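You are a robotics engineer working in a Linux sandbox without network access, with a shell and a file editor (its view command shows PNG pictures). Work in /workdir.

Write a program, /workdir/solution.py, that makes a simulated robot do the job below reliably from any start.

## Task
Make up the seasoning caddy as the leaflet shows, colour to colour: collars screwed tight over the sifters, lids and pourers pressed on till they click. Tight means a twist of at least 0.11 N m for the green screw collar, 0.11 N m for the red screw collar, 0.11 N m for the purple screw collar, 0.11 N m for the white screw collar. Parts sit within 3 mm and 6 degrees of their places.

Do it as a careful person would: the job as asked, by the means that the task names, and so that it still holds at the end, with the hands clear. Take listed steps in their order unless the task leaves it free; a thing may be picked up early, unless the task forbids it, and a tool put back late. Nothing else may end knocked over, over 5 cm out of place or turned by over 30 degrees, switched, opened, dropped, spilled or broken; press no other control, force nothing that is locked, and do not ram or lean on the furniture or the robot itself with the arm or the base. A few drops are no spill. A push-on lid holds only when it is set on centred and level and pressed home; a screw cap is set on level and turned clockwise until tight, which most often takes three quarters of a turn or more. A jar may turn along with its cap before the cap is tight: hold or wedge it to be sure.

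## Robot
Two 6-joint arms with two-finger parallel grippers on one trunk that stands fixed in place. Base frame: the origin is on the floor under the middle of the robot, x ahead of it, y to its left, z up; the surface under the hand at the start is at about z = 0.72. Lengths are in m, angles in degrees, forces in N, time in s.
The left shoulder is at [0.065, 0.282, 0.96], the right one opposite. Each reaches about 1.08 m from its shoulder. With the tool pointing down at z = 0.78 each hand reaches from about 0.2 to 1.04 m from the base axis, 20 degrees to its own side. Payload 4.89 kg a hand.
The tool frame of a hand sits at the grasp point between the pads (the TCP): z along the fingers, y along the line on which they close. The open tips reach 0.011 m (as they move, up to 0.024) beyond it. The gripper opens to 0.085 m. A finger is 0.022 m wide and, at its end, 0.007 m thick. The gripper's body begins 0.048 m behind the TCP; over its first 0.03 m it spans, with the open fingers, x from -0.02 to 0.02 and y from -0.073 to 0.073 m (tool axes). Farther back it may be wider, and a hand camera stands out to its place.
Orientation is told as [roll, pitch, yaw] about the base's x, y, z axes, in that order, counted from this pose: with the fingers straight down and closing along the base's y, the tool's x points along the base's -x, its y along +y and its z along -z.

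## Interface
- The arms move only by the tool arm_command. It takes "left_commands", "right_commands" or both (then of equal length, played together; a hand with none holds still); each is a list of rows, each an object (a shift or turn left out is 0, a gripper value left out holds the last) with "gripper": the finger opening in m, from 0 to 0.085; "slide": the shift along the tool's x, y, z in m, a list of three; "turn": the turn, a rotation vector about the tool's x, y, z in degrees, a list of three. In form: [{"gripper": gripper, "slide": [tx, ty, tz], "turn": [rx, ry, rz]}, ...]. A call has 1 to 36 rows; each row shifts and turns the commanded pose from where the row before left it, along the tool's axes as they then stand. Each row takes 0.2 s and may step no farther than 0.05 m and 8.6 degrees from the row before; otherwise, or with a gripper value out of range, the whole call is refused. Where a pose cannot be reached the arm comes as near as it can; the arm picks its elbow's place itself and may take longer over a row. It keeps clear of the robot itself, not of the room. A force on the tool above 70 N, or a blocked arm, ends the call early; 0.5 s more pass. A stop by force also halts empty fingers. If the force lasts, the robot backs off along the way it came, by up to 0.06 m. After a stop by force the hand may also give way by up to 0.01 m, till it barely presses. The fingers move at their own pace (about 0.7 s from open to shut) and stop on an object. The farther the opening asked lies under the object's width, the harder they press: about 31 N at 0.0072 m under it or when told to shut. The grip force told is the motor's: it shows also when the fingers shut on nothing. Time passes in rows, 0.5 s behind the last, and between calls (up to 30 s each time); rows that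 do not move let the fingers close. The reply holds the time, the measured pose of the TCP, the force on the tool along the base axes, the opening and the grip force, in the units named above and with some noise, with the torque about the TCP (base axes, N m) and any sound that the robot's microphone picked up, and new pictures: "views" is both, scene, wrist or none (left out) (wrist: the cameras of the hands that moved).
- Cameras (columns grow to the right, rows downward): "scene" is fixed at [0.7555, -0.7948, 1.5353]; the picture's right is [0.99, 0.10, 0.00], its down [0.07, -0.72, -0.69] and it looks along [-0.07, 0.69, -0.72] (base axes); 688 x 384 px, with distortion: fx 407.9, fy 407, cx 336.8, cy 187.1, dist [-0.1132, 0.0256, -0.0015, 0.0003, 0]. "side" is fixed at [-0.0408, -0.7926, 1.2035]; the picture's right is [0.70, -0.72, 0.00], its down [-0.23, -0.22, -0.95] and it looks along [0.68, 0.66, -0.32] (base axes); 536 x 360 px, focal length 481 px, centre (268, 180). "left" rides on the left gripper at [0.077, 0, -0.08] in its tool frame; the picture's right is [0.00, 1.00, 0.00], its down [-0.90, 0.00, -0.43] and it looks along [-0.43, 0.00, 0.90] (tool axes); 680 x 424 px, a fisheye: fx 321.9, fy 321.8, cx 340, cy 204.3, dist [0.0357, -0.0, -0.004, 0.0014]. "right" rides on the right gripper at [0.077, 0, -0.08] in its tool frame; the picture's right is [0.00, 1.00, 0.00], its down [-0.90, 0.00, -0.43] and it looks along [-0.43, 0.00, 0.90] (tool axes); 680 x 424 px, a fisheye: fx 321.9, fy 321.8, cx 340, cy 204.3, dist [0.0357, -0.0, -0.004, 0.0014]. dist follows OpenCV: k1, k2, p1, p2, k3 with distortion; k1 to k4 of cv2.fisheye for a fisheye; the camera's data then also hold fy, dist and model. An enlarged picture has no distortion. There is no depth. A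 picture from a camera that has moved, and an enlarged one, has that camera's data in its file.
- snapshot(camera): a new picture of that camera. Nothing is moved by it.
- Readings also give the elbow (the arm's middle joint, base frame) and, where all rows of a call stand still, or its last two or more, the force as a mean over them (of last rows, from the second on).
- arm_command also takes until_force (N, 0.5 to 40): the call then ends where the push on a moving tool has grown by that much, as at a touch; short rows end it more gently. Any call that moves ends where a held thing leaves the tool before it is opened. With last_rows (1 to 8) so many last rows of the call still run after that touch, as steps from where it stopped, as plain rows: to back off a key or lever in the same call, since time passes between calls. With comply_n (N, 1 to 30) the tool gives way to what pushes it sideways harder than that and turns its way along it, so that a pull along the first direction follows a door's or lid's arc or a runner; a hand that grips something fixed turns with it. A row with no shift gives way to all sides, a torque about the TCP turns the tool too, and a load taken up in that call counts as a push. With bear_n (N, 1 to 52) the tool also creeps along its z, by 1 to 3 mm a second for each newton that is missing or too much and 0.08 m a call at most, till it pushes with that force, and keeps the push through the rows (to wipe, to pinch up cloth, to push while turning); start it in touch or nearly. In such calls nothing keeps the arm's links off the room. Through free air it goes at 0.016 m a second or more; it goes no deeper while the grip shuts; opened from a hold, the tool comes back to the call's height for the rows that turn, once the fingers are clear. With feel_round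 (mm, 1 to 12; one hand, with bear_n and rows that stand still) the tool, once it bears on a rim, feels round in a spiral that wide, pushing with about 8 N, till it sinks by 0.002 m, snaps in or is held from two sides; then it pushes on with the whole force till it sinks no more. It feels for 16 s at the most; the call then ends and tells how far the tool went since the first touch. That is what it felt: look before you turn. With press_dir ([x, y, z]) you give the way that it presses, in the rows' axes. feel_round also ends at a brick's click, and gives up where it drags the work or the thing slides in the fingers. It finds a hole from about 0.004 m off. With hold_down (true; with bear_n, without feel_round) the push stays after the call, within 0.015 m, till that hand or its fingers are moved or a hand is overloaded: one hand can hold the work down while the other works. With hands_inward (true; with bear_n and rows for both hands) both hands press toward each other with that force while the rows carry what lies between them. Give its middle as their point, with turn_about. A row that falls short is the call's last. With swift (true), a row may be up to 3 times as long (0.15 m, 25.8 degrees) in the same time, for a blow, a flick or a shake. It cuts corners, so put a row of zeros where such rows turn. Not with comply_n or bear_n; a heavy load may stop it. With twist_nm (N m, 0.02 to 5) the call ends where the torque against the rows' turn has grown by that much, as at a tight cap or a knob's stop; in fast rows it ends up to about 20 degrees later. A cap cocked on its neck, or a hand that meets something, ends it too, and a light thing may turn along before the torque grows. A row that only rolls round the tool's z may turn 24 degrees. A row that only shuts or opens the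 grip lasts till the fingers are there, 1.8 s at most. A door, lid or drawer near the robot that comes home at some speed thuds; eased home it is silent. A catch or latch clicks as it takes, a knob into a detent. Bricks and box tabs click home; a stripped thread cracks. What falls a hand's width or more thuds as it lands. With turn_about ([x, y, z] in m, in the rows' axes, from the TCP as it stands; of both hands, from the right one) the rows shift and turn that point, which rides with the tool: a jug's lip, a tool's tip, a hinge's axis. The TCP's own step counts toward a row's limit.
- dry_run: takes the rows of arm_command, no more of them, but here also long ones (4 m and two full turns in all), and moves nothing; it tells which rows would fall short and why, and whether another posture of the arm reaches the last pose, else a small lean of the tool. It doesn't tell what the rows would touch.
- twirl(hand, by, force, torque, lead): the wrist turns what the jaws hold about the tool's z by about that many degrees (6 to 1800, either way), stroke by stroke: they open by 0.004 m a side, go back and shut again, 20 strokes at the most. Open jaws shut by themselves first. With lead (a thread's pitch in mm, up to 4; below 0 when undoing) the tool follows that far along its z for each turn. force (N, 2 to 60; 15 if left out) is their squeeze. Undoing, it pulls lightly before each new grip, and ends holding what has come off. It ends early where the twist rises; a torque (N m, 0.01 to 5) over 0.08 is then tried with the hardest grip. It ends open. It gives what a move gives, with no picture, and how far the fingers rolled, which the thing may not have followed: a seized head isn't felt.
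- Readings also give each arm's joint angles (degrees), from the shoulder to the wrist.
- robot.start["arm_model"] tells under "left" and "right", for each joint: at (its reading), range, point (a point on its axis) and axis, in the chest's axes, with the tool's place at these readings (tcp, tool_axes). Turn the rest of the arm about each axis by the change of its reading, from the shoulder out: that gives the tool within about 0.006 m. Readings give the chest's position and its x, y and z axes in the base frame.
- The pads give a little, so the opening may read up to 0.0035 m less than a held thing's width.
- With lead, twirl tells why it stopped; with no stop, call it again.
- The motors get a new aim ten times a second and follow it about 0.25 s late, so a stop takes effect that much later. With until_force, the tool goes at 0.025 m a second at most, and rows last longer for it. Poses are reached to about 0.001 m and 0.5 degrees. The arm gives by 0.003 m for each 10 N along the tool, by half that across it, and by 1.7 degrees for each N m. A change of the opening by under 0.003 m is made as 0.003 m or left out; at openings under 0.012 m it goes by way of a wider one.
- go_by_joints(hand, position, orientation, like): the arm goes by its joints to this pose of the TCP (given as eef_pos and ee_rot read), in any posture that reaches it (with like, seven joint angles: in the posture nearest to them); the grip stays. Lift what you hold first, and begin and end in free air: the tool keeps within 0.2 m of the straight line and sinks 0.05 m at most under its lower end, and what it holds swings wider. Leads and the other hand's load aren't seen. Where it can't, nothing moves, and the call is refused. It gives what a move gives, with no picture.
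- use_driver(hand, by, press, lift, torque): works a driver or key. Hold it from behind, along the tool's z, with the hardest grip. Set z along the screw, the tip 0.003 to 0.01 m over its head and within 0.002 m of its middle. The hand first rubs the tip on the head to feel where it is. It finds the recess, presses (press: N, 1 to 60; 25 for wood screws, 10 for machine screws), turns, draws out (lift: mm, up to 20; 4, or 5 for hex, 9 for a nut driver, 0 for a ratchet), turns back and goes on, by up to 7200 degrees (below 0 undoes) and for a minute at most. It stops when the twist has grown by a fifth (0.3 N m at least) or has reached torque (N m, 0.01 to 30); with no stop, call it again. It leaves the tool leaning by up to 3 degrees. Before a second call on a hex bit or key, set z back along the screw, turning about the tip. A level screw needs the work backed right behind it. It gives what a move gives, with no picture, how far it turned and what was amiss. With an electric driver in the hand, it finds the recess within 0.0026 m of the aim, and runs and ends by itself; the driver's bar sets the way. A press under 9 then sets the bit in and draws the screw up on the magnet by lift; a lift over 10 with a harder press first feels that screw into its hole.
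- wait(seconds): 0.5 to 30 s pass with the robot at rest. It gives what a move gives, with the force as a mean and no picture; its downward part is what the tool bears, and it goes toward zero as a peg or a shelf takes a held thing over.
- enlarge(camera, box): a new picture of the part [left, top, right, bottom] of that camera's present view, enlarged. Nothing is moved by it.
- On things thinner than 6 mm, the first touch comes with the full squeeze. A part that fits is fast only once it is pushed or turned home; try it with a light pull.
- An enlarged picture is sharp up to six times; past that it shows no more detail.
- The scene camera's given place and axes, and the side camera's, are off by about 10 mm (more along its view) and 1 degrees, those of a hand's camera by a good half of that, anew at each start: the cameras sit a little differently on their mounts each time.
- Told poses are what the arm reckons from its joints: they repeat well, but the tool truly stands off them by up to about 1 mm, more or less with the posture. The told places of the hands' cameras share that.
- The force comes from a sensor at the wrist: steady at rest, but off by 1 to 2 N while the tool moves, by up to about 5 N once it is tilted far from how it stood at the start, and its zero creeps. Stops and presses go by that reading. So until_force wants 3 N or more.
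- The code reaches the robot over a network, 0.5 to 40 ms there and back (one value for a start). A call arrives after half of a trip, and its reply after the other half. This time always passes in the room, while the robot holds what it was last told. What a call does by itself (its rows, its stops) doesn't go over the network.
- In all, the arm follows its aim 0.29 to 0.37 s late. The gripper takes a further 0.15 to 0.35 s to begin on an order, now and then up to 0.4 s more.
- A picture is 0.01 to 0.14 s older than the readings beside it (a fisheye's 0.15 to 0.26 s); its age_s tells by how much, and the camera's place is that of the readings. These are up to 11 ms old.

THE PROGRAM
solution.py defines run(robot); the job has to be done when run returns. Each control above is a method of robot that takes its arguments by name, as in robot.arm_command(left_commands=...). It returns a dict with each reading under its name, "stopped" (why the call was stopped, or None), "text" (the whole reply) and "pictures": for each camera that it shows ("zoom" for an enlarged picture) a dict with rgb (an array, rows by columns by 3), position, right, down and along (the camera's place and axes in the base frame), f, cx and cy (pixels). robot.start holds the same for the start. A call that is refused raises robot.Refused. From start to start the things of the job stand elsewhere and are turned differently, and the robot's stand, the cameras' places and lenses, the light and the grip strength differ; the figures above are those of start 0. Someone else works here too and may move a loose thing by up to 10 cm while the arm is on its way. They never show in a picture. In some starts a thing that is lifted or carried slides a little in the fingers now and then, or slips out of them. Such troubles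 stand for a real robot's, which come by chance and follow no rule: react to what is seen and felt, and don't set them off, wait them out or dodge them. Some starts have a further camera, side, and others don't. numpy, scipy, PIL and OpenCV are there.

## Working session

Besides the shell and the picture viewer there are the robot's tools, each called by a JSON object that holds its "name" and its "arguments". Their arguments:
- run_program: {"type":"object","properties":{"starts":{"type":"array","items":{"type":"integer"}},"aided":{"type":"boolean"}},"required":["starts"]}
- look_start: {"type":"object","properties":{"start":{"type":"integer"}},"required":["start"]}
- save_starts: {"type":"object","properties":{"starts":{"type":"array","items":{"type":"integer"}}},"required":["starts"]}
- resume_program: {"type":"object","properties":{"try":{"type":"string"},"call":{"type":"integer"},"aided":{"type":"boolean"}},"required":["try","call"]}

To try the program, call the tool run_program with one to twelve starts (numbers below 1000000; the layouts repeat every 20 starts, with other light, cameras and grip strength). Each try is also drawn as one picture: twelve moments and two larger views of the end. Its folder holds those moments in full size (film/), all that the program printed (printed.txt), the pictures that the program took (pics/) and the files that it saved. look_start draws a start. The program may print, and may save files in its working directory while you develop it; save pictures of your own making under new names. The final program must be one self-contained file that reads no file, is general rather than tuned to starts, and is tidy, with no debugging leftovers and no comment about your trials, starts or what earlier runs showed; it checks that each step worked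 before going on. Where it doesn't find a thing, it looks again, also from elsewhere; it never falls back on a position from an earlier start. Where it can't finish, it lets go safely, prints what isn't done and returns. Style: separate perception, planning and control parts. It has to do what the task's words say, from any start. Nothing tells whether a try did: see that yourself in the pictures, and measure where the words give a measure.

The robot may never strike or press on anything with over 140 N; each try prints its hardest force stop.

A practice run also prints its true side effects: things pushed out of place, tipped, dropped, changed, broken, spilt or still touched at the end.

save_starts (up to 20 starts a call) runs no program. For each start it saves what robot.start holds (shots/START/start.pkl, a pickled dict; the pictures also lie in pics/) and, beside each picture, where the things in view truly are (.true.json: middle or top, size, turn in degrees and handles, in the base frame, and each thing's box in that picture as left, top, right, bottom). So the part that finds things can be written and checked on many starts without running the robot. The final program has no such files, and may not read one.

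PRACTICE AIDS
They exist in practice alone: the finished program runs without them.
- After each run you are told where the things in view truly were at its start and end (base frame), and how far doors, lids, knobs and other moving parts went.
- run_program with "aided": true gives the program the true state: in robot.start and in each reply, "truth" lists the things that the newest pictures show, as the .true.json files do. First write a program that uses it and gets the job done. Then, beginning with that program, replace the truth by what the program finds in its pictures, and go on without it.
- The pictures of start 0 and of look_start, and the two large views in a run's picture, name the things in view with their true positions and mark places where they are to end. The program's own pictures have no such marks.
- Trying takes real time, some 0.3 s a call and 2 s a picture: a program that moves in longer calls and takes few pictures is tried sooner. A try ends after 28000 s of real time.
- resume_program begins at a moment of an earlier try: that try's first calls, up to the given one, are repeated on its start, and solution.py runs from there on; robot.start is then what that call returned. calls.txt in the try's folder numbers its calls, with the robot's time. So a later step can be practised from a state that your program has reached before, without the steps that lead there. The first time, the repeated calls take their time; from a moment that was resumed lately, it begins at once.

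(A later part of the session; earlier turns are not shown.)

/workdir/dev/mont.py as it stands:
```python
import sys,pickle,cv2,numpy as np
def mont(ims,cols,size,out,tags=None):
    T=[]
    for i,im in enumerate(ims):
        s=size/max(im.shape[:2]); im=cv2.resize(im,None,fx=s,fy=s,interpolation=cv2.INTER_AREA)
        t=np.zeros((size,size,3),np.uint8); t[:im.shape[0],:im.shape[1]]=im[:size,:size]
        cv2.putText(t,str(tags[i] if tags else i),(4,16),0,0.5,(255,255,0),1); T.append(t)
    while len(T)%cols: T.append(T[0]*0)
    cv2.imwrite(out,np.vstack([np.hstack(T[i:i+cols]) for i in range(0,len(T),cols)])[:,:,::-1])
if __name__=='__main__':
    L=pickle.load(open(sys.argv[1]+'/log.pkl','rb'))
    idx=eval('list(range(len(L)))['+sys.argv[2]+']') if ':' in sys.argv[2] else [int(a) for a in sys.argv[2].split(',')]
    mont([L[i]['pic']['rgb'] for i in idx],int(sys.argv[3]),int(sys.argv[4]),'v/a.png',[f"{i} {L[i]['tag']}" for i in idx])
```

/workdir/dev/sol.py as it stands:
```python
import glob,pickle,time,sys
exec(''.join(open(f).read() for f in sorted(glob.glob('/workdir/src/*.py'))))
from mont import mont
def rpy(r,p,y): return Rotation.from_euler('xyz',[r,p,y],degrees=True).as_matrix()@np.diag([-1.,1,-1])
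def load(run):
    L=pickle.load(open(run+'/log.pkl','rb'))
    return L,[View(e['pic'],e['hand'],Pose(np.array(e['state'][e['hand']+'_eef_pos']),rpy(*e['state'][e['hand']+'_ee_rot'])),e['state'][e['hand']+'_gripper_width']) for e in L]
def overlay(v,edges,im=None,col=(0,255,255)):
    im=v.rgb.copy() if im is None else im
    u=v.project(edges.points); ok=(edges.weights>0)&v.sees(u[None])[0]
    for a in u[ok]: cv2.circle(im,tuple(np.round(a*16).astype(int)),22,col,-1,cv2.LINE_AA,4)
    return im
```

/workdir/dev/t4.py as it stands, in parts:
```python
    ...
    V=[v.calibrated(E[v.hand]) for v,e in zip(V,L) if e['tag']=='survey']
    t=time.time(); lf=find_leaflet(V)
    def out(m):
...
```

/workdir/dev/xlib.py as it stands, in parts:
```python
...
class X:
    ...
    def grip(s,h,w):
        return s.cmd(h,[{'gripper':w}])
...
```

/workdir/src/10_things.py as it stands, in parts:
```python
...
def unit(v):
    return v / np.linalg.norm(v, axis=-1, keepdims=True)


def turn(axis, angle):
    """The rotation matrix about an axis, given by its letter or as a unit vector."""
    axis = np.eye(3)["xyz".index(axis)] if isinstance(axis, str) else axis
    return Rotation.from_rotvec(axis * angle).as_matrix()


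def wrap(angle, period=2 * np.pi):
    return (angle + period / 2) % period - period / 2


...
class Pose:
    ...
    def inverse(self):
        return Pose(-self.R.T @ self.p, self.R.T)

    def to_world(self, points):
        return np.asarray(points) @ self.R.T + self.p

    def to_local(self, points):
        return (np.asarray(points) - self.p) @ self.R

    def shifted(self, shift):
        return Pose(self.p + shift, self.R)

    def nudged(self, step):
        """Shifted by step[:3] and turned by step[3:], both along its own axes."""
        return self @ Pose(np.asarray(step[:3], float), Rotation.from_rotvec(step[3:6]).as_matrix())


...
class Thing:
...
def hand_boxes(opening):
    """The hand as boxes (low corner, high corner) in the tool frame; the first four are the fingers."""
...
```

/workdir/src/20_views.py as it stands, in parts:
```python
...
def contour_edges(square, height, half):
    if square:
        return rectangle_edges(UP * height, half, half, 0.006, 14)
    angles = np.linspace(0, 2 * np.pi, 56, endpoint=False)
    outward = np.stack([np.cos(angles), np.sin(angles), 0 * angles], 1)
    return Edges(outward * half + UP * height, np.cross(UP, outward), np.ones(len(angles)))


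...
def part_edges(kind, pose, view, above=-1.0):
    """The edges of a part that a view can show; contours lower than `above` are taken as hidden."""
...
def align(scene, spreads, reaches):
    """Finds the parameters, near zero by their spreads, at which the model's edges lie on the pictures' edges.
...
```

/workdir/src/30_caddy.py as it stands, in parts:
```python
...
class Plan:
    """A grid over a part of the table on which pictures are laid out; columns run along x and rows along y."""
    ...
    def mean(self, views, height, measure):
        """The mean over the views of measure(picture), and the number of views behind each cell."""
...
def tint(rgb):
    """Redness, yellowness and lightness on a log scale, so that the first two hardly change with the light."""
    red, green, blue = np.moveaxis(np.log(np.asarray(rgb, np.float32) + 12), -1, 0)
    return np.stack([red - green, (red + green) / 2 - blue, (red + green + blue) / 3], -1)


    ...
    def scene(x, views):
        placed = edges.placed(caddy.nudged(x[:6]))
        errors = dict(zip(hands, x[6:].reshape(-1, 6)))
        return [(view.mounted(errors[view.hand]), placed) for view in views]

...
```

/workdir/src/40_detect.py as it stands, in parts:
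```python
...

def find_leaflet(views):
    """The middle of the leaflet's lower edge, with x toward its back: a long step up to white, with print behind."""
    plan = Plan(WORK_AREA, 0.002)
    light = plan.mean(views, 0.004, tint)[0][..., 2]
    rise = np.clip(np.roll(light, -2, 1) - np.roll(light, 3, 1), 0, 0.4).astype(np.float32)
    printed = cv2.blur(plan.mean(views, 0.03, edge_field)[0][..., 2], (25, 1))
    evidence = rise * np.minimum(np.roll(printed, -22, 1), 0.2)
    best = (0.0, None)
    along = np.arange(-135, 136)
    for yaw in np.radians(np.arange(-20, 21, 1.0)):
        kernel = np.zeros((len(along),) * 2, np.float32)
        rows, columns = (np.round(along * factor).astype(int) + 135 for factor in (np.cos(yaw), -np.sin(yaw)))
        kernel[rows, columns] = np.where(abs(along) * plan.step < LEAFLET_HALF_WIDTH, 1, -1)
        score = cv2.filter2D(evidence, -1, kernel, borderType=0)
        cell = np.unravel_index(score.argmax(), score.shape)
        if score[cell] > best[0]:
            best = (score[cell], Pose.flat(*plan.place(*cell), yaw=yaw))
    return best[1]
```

View /workdir/v/a.png

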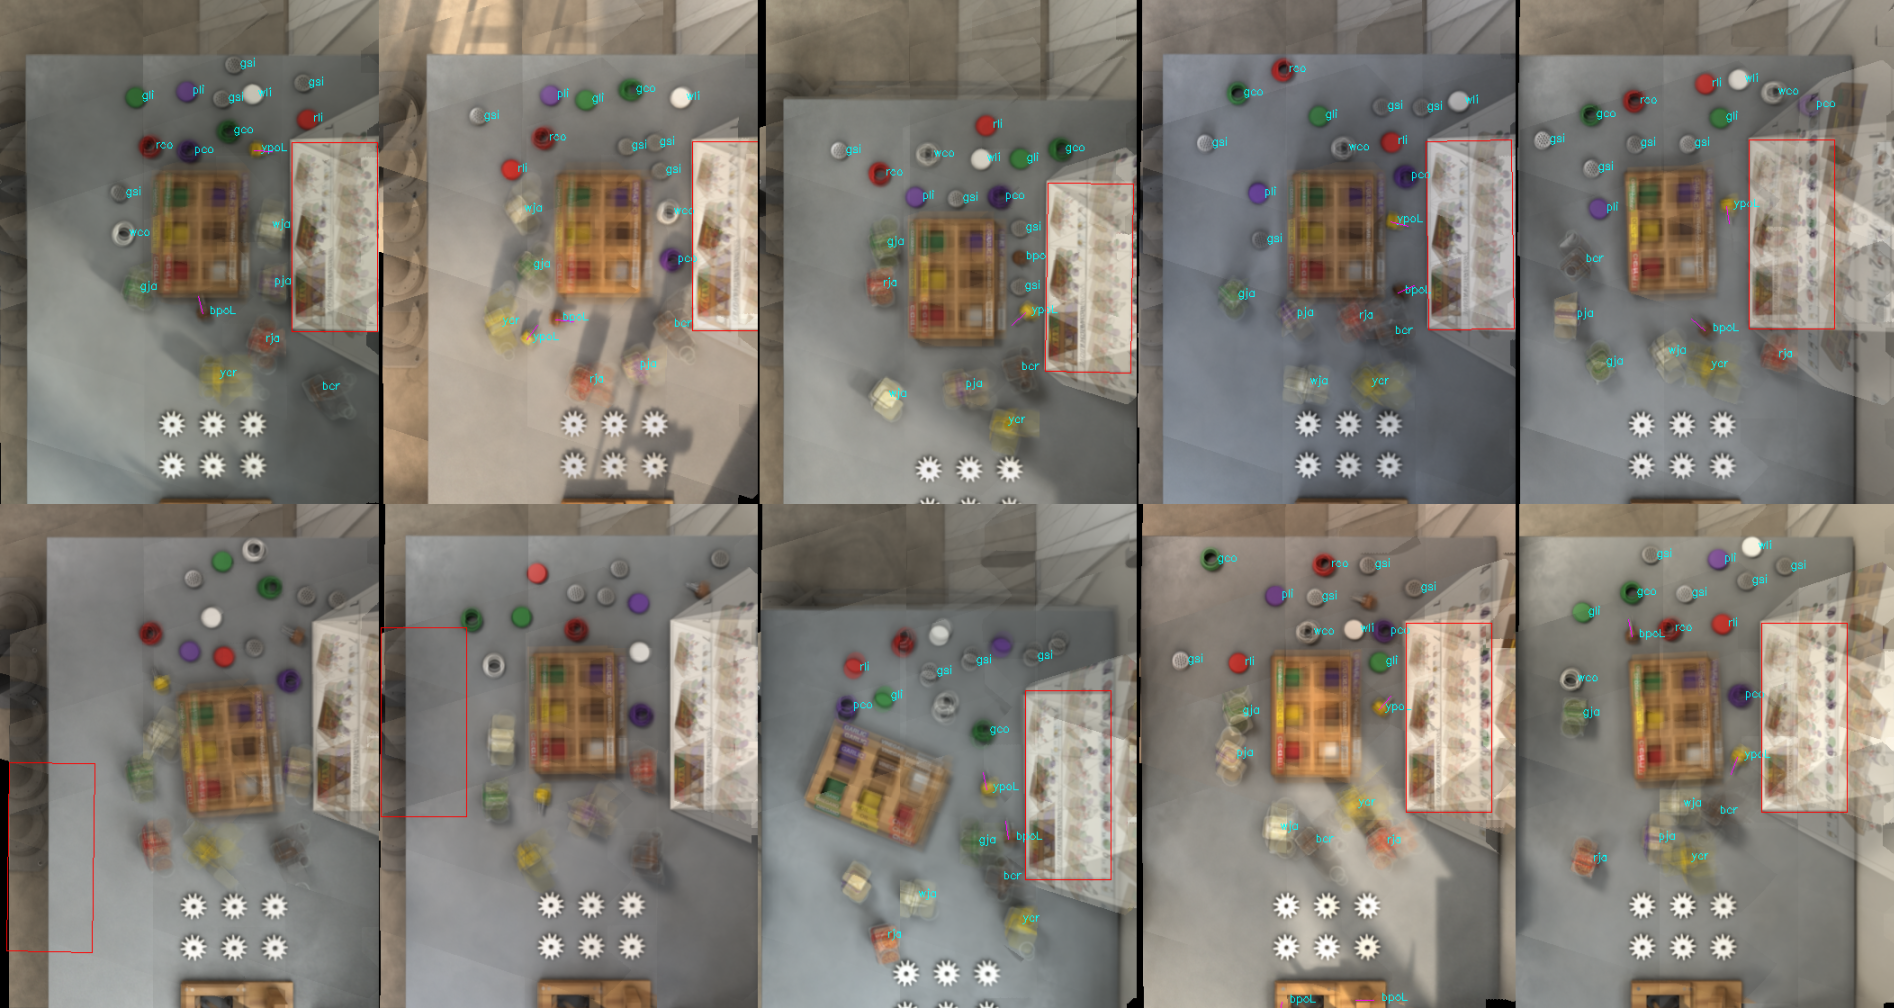

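```bash
cd /workdir; python3 - <<'E'
s=open('src/40_detect.py').read()
s=s.replace('''def find_leaflet(views):
    """The middle of the leaflet's lower edge, with x toward its back: a long step up to white, with print behind."""
    plan = Plan(WORK_AREA, 0.002)
    light = plan.mean(views, 0.004, tint)[0][..., 2]
    rise = np.clip(np.roll(light, -2, 1) - np.roll(light, 3, 1), 0, 0.4).astype(np.float32)
    printed = cv2.blur(plan.mean(views, 0.03, edge_field)[0][..., 2], (25, 1))
    evidence = rise * np.minimum(np.roll(printed, -22, 1), 0.2)
''','''def find_leaflet(views, caddy):
    """The middle of the leaflet's lower edge, with x toward its back: a long step up to white, with print behind."""
    def step_up(picture):
        light = tint(picture)[..., 2:]
        return np.clip(np.roll(light, -2, 1) - np.roll(light, 3, 1), 0, 0.4)

    plan = Plan(WORK_AREA, 0.002)
    printed = cv2.blur(plan.mean(views, 0.03, edge_field)[0][..., 2], (25, 1))
    evidence = plan.mean(views, 0.004, step_up)[0][..., 0] * np.minimum(np.roll(printed, -22, 1), 0.2)
    evidence *= plan.x > caddy.p[0] + CADDY_HALF[1]
''')
s=s.replace("np.radians(np.arange(-20, 21, 1.0))","np.radians(np.arange(-20, 20.1, 0.5))")
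s+='''def bare_table(views, area):
    """A plan of the area, and for each cell how far it is from anything that is not seen as smooth table."""
    plan = Plan(area, 0.002)
    edges, count = plan.mean(views, 0.005, edge_field)
    busy = (cv2.blur(edges[..., 2], (3, 3)) > 0.22) | (count == 0)
    busy[[0, -1]] = busy[:, [0, -1]] = True
    return plan, cv2.distanceTransform((~busy).astype(np.uint8), cv2.DIST_L2, 5) * plan.step


def fit_in_hand(thing, grip, view):
    """How a held part sits in the tool frame, sought near how it sat before, and the quality of the fit."""
    pivot = Pose(grip.to_world(UP * np.clip(grip.to_local(np.zeros(3))[2], 0, thing.shape.height)))
    about_pivot = pivot.inverse() @ grip

    def fit(start, reaches):
        def held(x):
            return pivot.nudged(start + x) @ about_pivot

        x, quality = align(lambda x: [(view, part_edges(thing.kind, view.tool @ held(x), view))],
                           (0.003, 0.001, 0.003, 0.01, 0.05, 0.01 * thing.shape.square), reaches)
        return held(x), quality

    best = fit(np.zeros(6), (0.002, 0.0015, 0.001, 0.0007, 0.0005))
    if best[1] < 0.6:
        for along, down, tilt in itertools.product((0, -0.004, 0.004), (0, 0.004, 0.009, -0.004), (0, -0.15, 0.15)):
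            other = fit(np.array([along, 0, down, 0, tilt, 0]), (0.003, 0.002, 0.0015, 0.001, 0.0007, 0.0005))
            best = other if other[1] > best[1] + 0.04 else best
    return best


'''
open('src/40_detect.py','w').write(s)
E
sed -i 's/lf=find_leaflet(V)/lf=find_leaflet(V,caddy)/' dev/t4.py; python3 dev/t4.py runs/005_start{5,6,2}
cat > src/50_plan.py <<'E'
# ======================================================================================================================
# Planning: reach, clearance, grasps and paths
# ======================================================================================================================

POINTING_DOWN = np.diag([-1.0, 1.0, -1.0])
CAMERA_IN_TOOL = np.array([0.077, 0.0, -0.08])


def hand_pose(position, yaw, pitch=0.0):
    """The tool pointing down, leant by pitch about its closing axis, then turned by yaw."""
    return Pose(np.asarray(position, float), turn("z", yaw) @ turn("y", pitch) @ POINTING_DOWN)


class Kinematics:
    """One arm's joint chain, built from the robot's own model."""

    def __init__(self, model, chest):
        used = [i for i, axis in enumerate(model["axis"]) if np.linalg.norm(axis) > 0.5]
        self.used = used
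        self.axes = unit(np.array(model["axis"])[used] @ chest.R.T)
        self.points = chest.to_world(np.array(model["point"])[used])
        self.home = np.radians(model["at"])[used]
        self.limits = np.radians(model["range"])[used].T
        self.tool = chest @ Pose(np.array(model["tcp"]), Rotation.from_matrix(np.array(model["tool_axes"]).T).as_matrix())
        self.base = self.points[0]
        self.home_bearing = self.bearing(self.tool.p)

    def bearing(self, point):
        return np.arctan2(point[1] - self.base[1], point[0] - self.base[0])

    def forward(self, joints):
        """The tool's pose, and a point on each joint's axis with that axis."""
        turns = Rotation.from_rotvec(self.axes * (joints - self.home)[:, None]).as_matrix()
        frame, points, axes = Pose(np.zeros(3)), [], []
        for R, point, axis in zip(turns, self.points, self.axes):
            points.append(frame.to_world(point))
            axes.append(frame.R @ axis)
            frame = frame @ Pose(point - R @ point, R)
        return frame @ self.tool, np.array(points), np.array(axes)

    def solve(self, pose):
        """Joint angles well inside their ranges that put the tool at the pose, in the arm's usual posture, or None."""
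        joints = self.home.copy()
        swing = self.bearing(pose.p) - self.home_bearing
        joints[0] += swing * self.axes[0, 2]
        joints[-1] += wrap(pose.yaw - self.tool.yaw - swing) * np.sign(self.axes[-1, 2])
        for _ in range(25):
            tool, points, axes = self.forward(joints)
            error = np.concatenate([pose.p - tool.p, 0.3 * Rotation.from_matrix(pose.R @ tool.R.T).as_rotvec()])
            if np.linalg.norm(error) < 3e-4:
                joints[-1] = wrap(joints[-1])
                margin = np.radians([10, 8, 16, 10, 10, 8])
                inside = (joints > self.limits[0] + margin).all() and (joints < self.limits[1] - margin).all()
                return joints if inside and np.sin(joints[4]) * np.sin(self.home[4]) > 0.4 else None
            slopes = np.vstack([np.cross(axes, tool.p - points).T, 0.3 * axes.T])
            step = slopes.T @ np.linalg.solve(slopes @ slopes.T + 1e-4 * np.eye(6), error)
            joints += step * min(1.0, 0.4 / abs(step).max())
        return None

    def wrist_yaw(self, pose):
        """The tool's yaw, counted so that going from one such yaw to another keeps the last joint in its range."""
        reach = np.linalg.norm((pose.p - self.base)[:2])
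        offset = np.cross(unit((self.points[3] - self.points[1]) * (1, 1, 0)), self.tool.p - self.base)[2]
        offset = self.axes[1] @ (self.tool.p - self.base) if abs(offset) else 0.0
        middle = self.bearing(pose.p) - np.arcsin(np.clip(offset / reach, -1, 1))
        return middle + wrap(pose.yaw - middle)

    def link_points(self, joints):
        """Points along the middle of the forearm and the wrist."""
        points = self.forward(joints)[1]
        return np.concatenate([np.linspace(points[i], points[i + 1], 6) for i in (2, 3, 4)])


def hand_points(opening):
    """Points all over the hand's surface, in the tool frame."""
    clouds = []
    for index, (low, high) in enumerate(hand_boxes(opening)):
        spacing = 0.006 if index < 4 else 0.014
        counts = np.ceil((high - low) / spacing).astype(int) + 1
        cells = np.array(list(itertools.product(*map(range, counts))))
        clouds.append(low + (high - low) * cells[((cells == 0) | (cells == counts - 1)).any(1)] / (counts - 1))
    return np.concatenate(clouds)


def outline_points(thing, grip):
    """Points round a held part, in the tool frame."""
    shape = thing.shape
    rings = [contour_edges(False, height, shape.radius * (1.35 if shape.square else 1)).points[::4]
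             for height in np.linspace(0, shape.height, 4)]
    return grip.to_world(np.concatenate(rings))


class Scene:
    """What is known to be where: the caddy with the parts seated in it, the loose parts and the leaflet."""

    def __init__(self, caddy, leaflet):
        self.caddy, self.leaflet = caddy, leaflet
        self.loose = []
        self.seated = {}  # (kind, colour of the pocket) -> pose in the caddy's frame
        self.bare = None

    def seated_thing(self, kind, colour):
        return Thing(kind, colour if kind != "sifter" else "grey", self.caddy @ self.seated[kind, colour])

    def ruled_out(self, point):
        """Whether no loose part can lie there."""
        depth, aside, _ = self.leaflet.to_local(point)
        return (depth > LEAFLET_DEPTH or (depth > 0 and abs(aside) < LEAFLET_HALF_WIDTH)
                or (abs(self.caddy.to_local(point)[:2]) < np.add(CADDY_HALF, 0.005)).all())

    def prisms(self, things):
        """Upright obstacles as (pose, half sizes of the core, radius round the core, top)."""
        prisms = [(self.caddy, CADDY_HALF, 0.0, TABLE + CADDY_HEIGHT)]
        for thing in things:
            shape, pose = thing.shape, thing.pose
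            top = pose.p[2] + shape.height
            if thing.lying:
                flat = Pose.flat(*thing.middle[:2], yaw=np.arctan2(pose.R[1, 2], pose.R[0, 2]))
                prisms += [(flat, (POURER_CAP / 2, shape.radius), 0.0, TABLE + 2 * shape.radius),
                           (flat.nudged((0.024, 0, 0, 0, 0, 0)), (0.012, 0), 0.004, TABLE + 0.018)]
            elif shape.square:
                prisms += [(pose, (0.02, 0.02), 0.004, top - 0.014), (pose, (0, 0), shape.contours[1][2] + 0.002, top)]
            elif thing.kind == "pourer":
                prisms += [(pose, (0, 0), shape.radius, pose.p[2] + POURER_CAP), (pose, (0, 0), 0.004, top)]
            else:
                prisms.append((pose, (0, 0), shape.radius, top))
        return prisms

    def clearance(self, points, ignored=()):
        """The least distance from the points to anything but the table, the ignored parts and the ignored pockets."""
        things = [thing for thing in self.loose if thing not in ignored]
        things += [self.seated_thing(*key) for key in self.seated if key[1] not in ignored]
        depth, aside, height = self.leaflet.to_local(points).T
        face = height * np.sin(LEAFLET_LEAN) - depth * np.cos(LEAFLET_LEAN)
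        card = np.max([face, -depth, abs(aside) - LEAFLET_HALF_WIDTH, height - LEAFLET_HEIGHT], axis=0)
        least = min(card.min() - 0.003, LEAFLET_DEPTH - depth.max())
        low, high = points.min(0), points.max(0)
        for pose, half, radius, top in self.prisms(things):
            away = np.maximum(low - pose.p, pose.p - high)[:2].max() - np.hypot(*half) - radius
            if max(away, low[2] - top) < least:
                beyond = abs(pose.to_local(points)[:, :2]) - half
                sideways = np.linalg.norm(np.maximum(beyond, 0), axis=1) + np.minimum(beyond.max(1), 0) - radius
                least = min(least, np.maximum(sideways, points[:, 2] - top).min())
        return least

    def room_for(self, chain, poses, body, ignored=()):
        """The least clearance of the body's points and the arm's links over the tool poses; -1 if out of reach."""
        least = 1.0
        for pose in poses:
            joints = chain.solve(pose)
            if joints is None:
                return -1.0
            links = self.clearance(chain.link_points(joints), ignored) - 0.06
            least = min(least, links, self.clearance(pose.to_world(body), ignored))
        return least


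def roomiest(scene, chain, poses, body, ignored, approach=(0.0, 0.025, 0.06, 0.12)):
    """Of these tool poses, each come to from above, the one with most room and an easy wrist; and that room."""
    best = (-np.inf, None, -1.0)
    for pose in poses:
        room = scene.room_for(chain, [pose.shifted(UP * rise) for rise in approach], body, ignored)
        merit = min(room, 0.012) - 0.0012 * abs(wrap(pose.yaw - chain.bearing(pose.p)))
        if merit > best[0]:
            best = (merit, pose, room)
    return best[1:]


def glide(chain, start, end):
    """A function from 0..1 to the poses between two, with the wrist turning the way that its range allows."""
    yaws = chain.wrist_yaw(start), chain.wrist_yaw(end)
    leans = [turn("z", -yaw) @ pose.R for yaw, pose in zip(yaws, (start, end))]
    change = Rotation.from_matrix(leans[0].T @ leans[1]).as_rotvec()

    def between(share):
        R = turn("z", yaws[0] + share * (yaws[1] - yaws[0])) @ leans[0] @ Rotation.from_rotvec(share * change).as_matrix()
        return Pose(start.p + share * (end.p - start.p), R)

    return between, np.linalg.norm(end.p - start.p), abs(yaws[1] - yaws[0]) + np.linalg.norm(change)


def plan_path(scene, chain, start, end, body):
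    """Poses that lead up, across and down to the end pose, no higher than it takes to clear everything."""
    best = (-np.inf, None)
    lowest = max(start.p[2], end.p[2])
    for height in [lowest] + [z for z in TABLE + np.arange(0.10, 0.41, 0.03) if z > lowest + 0.01]:
        first, last = (pose.shifted(UP * (height - pose.p[2])) for pose in (start, end))
        drawn_back = [pose.shifted((min(0, scene.leaflet.p[0] - 0.09 - pose.p[0]), 0, 0)) for pose in (first, last)]
        bow = glide(chain, first, last)[0](0.5)
        bow = bow.shifted((max(0, chain.base[0] + 0.42 - bow.p[0]), 0, 0))
        for level in ([first, last], [first, *drawn_back, last], [first, bow, last]):
            poses = []
            for a, b in zip(level, level[1:]):
                between, length, angle = glide(chain, a, b)
                poses += map(between, np.linspace(0, 1, int(max(length / 0.025, angle / 0.25)) + 2))
            needed = min(0.02, max(scene.room_for(chain, [first, last], body) - 0.002, 0.012))
            spare = scene.room_for(chain, poses, body) - needed
            if spare > best[0]:
                best = (spare, level + [end])
            if spare >= 0:
                return best[1]
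    return best[1] if best[0] > -0.01 else None


E
python3 - <<'E'
s=open('/workdir/src/50_plan.py').read()
s=s.replace('''        offset = np.cross(unit((self.points[3] - self.points[1]) * (1, 1, 0)), self.tool.p - self.base)[2]
        offset = self.axes[1] @ (self.tool.p - self.base) if abs(offset) else 0.0
''','''        offset = self.axes[1] @ (self.tool.p - self.base)
''')
open('/workdir/src/50_plan.py','w').write(s)
E
cat > dev/t5.py <<'E'
from sol import *
s=pickle.load(open('shots/1/start.pkl','rb'))
ch=Pose(np.array(s['chest position']),np.array(s['chest axes']).T)
K={h:Kinematics(s['arm_model'][h],ch) for h in('left','right')}
L=pickle.load(open('runs/004_start1/log.pkl','rb'))
for e in L[:16:2]:
    h=e['hand']; st=e['state']; p=Pose(np.array(st[h+'_eef_pos']),rpy(*st[h+'_ee_rot'])); t=time.time(); j=K[h].solve(p)
    print(h,None if j is None else np.degrees(j).round(1),st[h+'_joint angles'],round(np.degrees(K[h].wrist_yaw(p))),round(time.time()-t,4))
for z in (0.74,0.9,1.0,1.08):
    r=[d for d in np.arange(0.1,1.2,0.01) if K['right'].solve(hand_pose([0.06+d*.8,-0.42+d*.6,z],0.6)) is not None]; print(z,r[0],r[-1])
print(len(hand_points(0.05)))
E
python3 dev/t5.py
```

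```text
runs/005_start5 [ 0.876 -0.054] -0.0 missing ['sifter', 'sifter'] extra [] lowest 0.77 10.7
runs/005_start6 [ 0.828 -0.05 ] -1.0 missing ['sifter'] extra [] lowest 0.72 10.0
runs/005_start2 [ 0.818 -0.194] -0.0 missing [] extra [] lowest 0.91 9.4
right [ 15.8  30.2  70.2 100.4  90.   15.8] [15.8, 30.2, 0.0, 70.2, 100.4, 90.0, 15.8] 0 0.0011
right [ 15.8  21.8  82.5 104.2  89.8 166. ] [15.8, 21.9, 0.0, 82.4, 104.2, 89.9, 166.0] -150 0.0006
right [ 19.1  28.5  72.6 100.9  89.8 -71.1] [19.1, 28.5, 0.0, 72.5, 100.9, 89.9, -71.1] 90 0.0005
right None [12.7, 65.0, 0.0, 8.9, 54.3, 85.3, 11.8] 0 0.001
left [29.7 48.6 39.  87.6 90.  29.7] [29.7, 48.7, 0.0, 38.9, 87.6, 90.0, 29.7] 0 0.0006
left [  33.2   42.1   50.5   92.5   90.  -116.5] [33.1, 42.1, 0.0, 50.4, 92.5, 90.0, -116.6] -150 0.0005
left [ 28.9  40.   54.   94.1  89.9 118.9] [28.9, 40.1, 0.0, 54.0, 94.1, 89.9, 118.9] 90 0.0005
left None [24.7, 68.0, 0.0, 2.9, 61.2, 77.9, 76.0] 51 0.001
0.74 0.3599999999999999 0.9099999999999996
0.9 0.2799999999999999 0.8899999999999996
1.0 0.13999999999999999 0.8599999999999995
1.08 0.13999999999999999 0.8299999999999996
1110
```

```bash
cd /workdir; ls -la . src dev runs; wc -l src/*.py
```

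```text
.:
total 48
drwxr-xr-x  9 agent agent 4096 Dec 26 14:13 .
drwxr-xr-x 22 root  root  4096 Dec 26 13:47 ..
drwxr-xr-x  2 agent agent 4096 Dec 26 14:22 dev
drwxr-xr-x  2 agent agent 4096 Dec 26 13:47 pics
drwxr-xr-x 15 agent agent 4096 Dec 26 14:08 runs
drwxr-xr-x 22 agent agent 4096 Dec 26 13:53 shots
-rw-r--r--  1 agent agent 4894 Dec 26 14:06 solution.py
drwxr-xr-x  2 agent agent 4096 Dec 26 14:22 src
drwxr-xr-x  3 agent agent 4096 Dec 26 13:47 start0
drwxr-xr-x  2 agent agent 4096 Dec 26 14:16 v

dev:
total 84
drwxr-xr-x 2 agent agent 4096 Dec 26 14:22 .
drwxr-xr-x 9 agent agent 4096 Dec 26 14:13 ..
-rw-r--r-- 1 agent agent 2725 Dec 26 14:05 cal.py
-rw-r--r-- 1 agent agent 2957 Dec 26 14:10 core.py
-rw-r--r-- 1 agent agent 1173 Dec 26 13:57 e1.py
-rw-r--r-- 1 agent agent 1043 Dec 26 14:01 e2.py
-rw-r--r-- 1 agent agent  853 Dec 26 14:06 e3.py
-rw-r--r-- 1 agent agent  963 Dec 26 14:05 m1.py
-rw-r--r-- 1 agent agent  919 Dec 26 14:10 m2.py
-rw-r--r-- 1 agent agent 2289 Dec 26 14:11 m3.py
-rw-r--r-- 1 agent agent 1535 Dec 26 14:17 m4.py
-rw-r--r-- 1 agent agent  238 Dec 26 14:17 m5.py
-rw-r--r-- 1 agent agent  850 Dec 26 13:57 mont.py
-rw-r--r-- 1 agent agent  734 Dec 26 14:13 sol.py
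-rw-r--r-- 1 agent agent 1035 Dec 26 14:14 t1.py
-rw-r--r-- 1 agent agent  793 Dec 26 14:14 t2.py
-rw-r--r-- 1 agent agent  911 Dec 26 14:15 t3.py
-rw-r--r-- 1 agent agent  401 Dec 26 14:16 t3b.py
-rw-r--r-- 1 agent agent 1632 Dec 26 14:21 t4.py
-rw-r--r-- 1 agent agent  725 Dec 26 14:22 t5.py
-rw-r--r-- 1 agent agent 4041 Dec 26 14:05 xlib.py

runs:
total 60
drwxr-xr-x 15 agent agent 4096 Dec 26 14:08 .
drwxr-xr-x  9 agent agent 4096 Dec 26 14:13 ..
drwxr-xr-x  4 agent agent 4096 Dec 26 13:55 002_start1
drwxr-xr-x  4 agent agent 4096 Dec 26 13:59 003_start1
drwxr-xr-x  4 agent agent 4096 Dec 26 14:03 004_start1
drwxr-xr-x  4 agent agent 4096 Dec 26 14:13 005_start0
drwxr-xr-x  4 agent agent 4096 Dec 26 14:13 005_start1
drwxr-xr-x  4 agent agent 4096 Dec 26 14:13 005_start2
drwxr-xr-x  4 agent agent 4096 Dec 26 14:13 005_start3
drwxr-xr-x  4 agent agent 4096 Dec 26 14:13 005_start4
drwxr-xr-x  4 agent agent 4096 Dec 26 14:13 005_start5
drwxr-xr-x  4 agent agent 4096 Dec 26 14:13 005_start6
drwxr-xr-x  4 agent agent 4096 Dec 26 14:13 005_start7
drwxr-xr-x  4 agent agent 4096 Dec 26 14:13 005_start8
drwxr-xr-x  4 agent agent 4096 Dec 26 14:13 005_start9

src:
total 64
drwxr-xr-x 2 agent agent  4096 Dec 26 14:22 .
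drwxr-xr-x 9 agent agent  4096 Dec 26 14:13 ..
-rw-r--r-- 1 agent agent   571 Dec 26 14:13 00_head.py
-rw-r--r-- 1 agent agent  5698 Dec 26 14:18 10_things.py
-rw-r--r-- 1 agent agent  8686 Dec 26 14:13 20_views.py
-rw-r--r-- 1 agent agent  7178 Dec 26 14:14 30_caddy.py
-rw-r--r-- 1 agent agent 11606 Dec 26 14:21 40_detect.py
-rw-r--r-- 1 agent agent 10640 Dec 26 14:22 50_plan.py
   15 src/00_head.py
  156 src/10_things.py
  181 src/20_views.py
  139 src/30_caddy.py
  236 src/40_detect.py
  203 src/50_plan.py
  930 total
```

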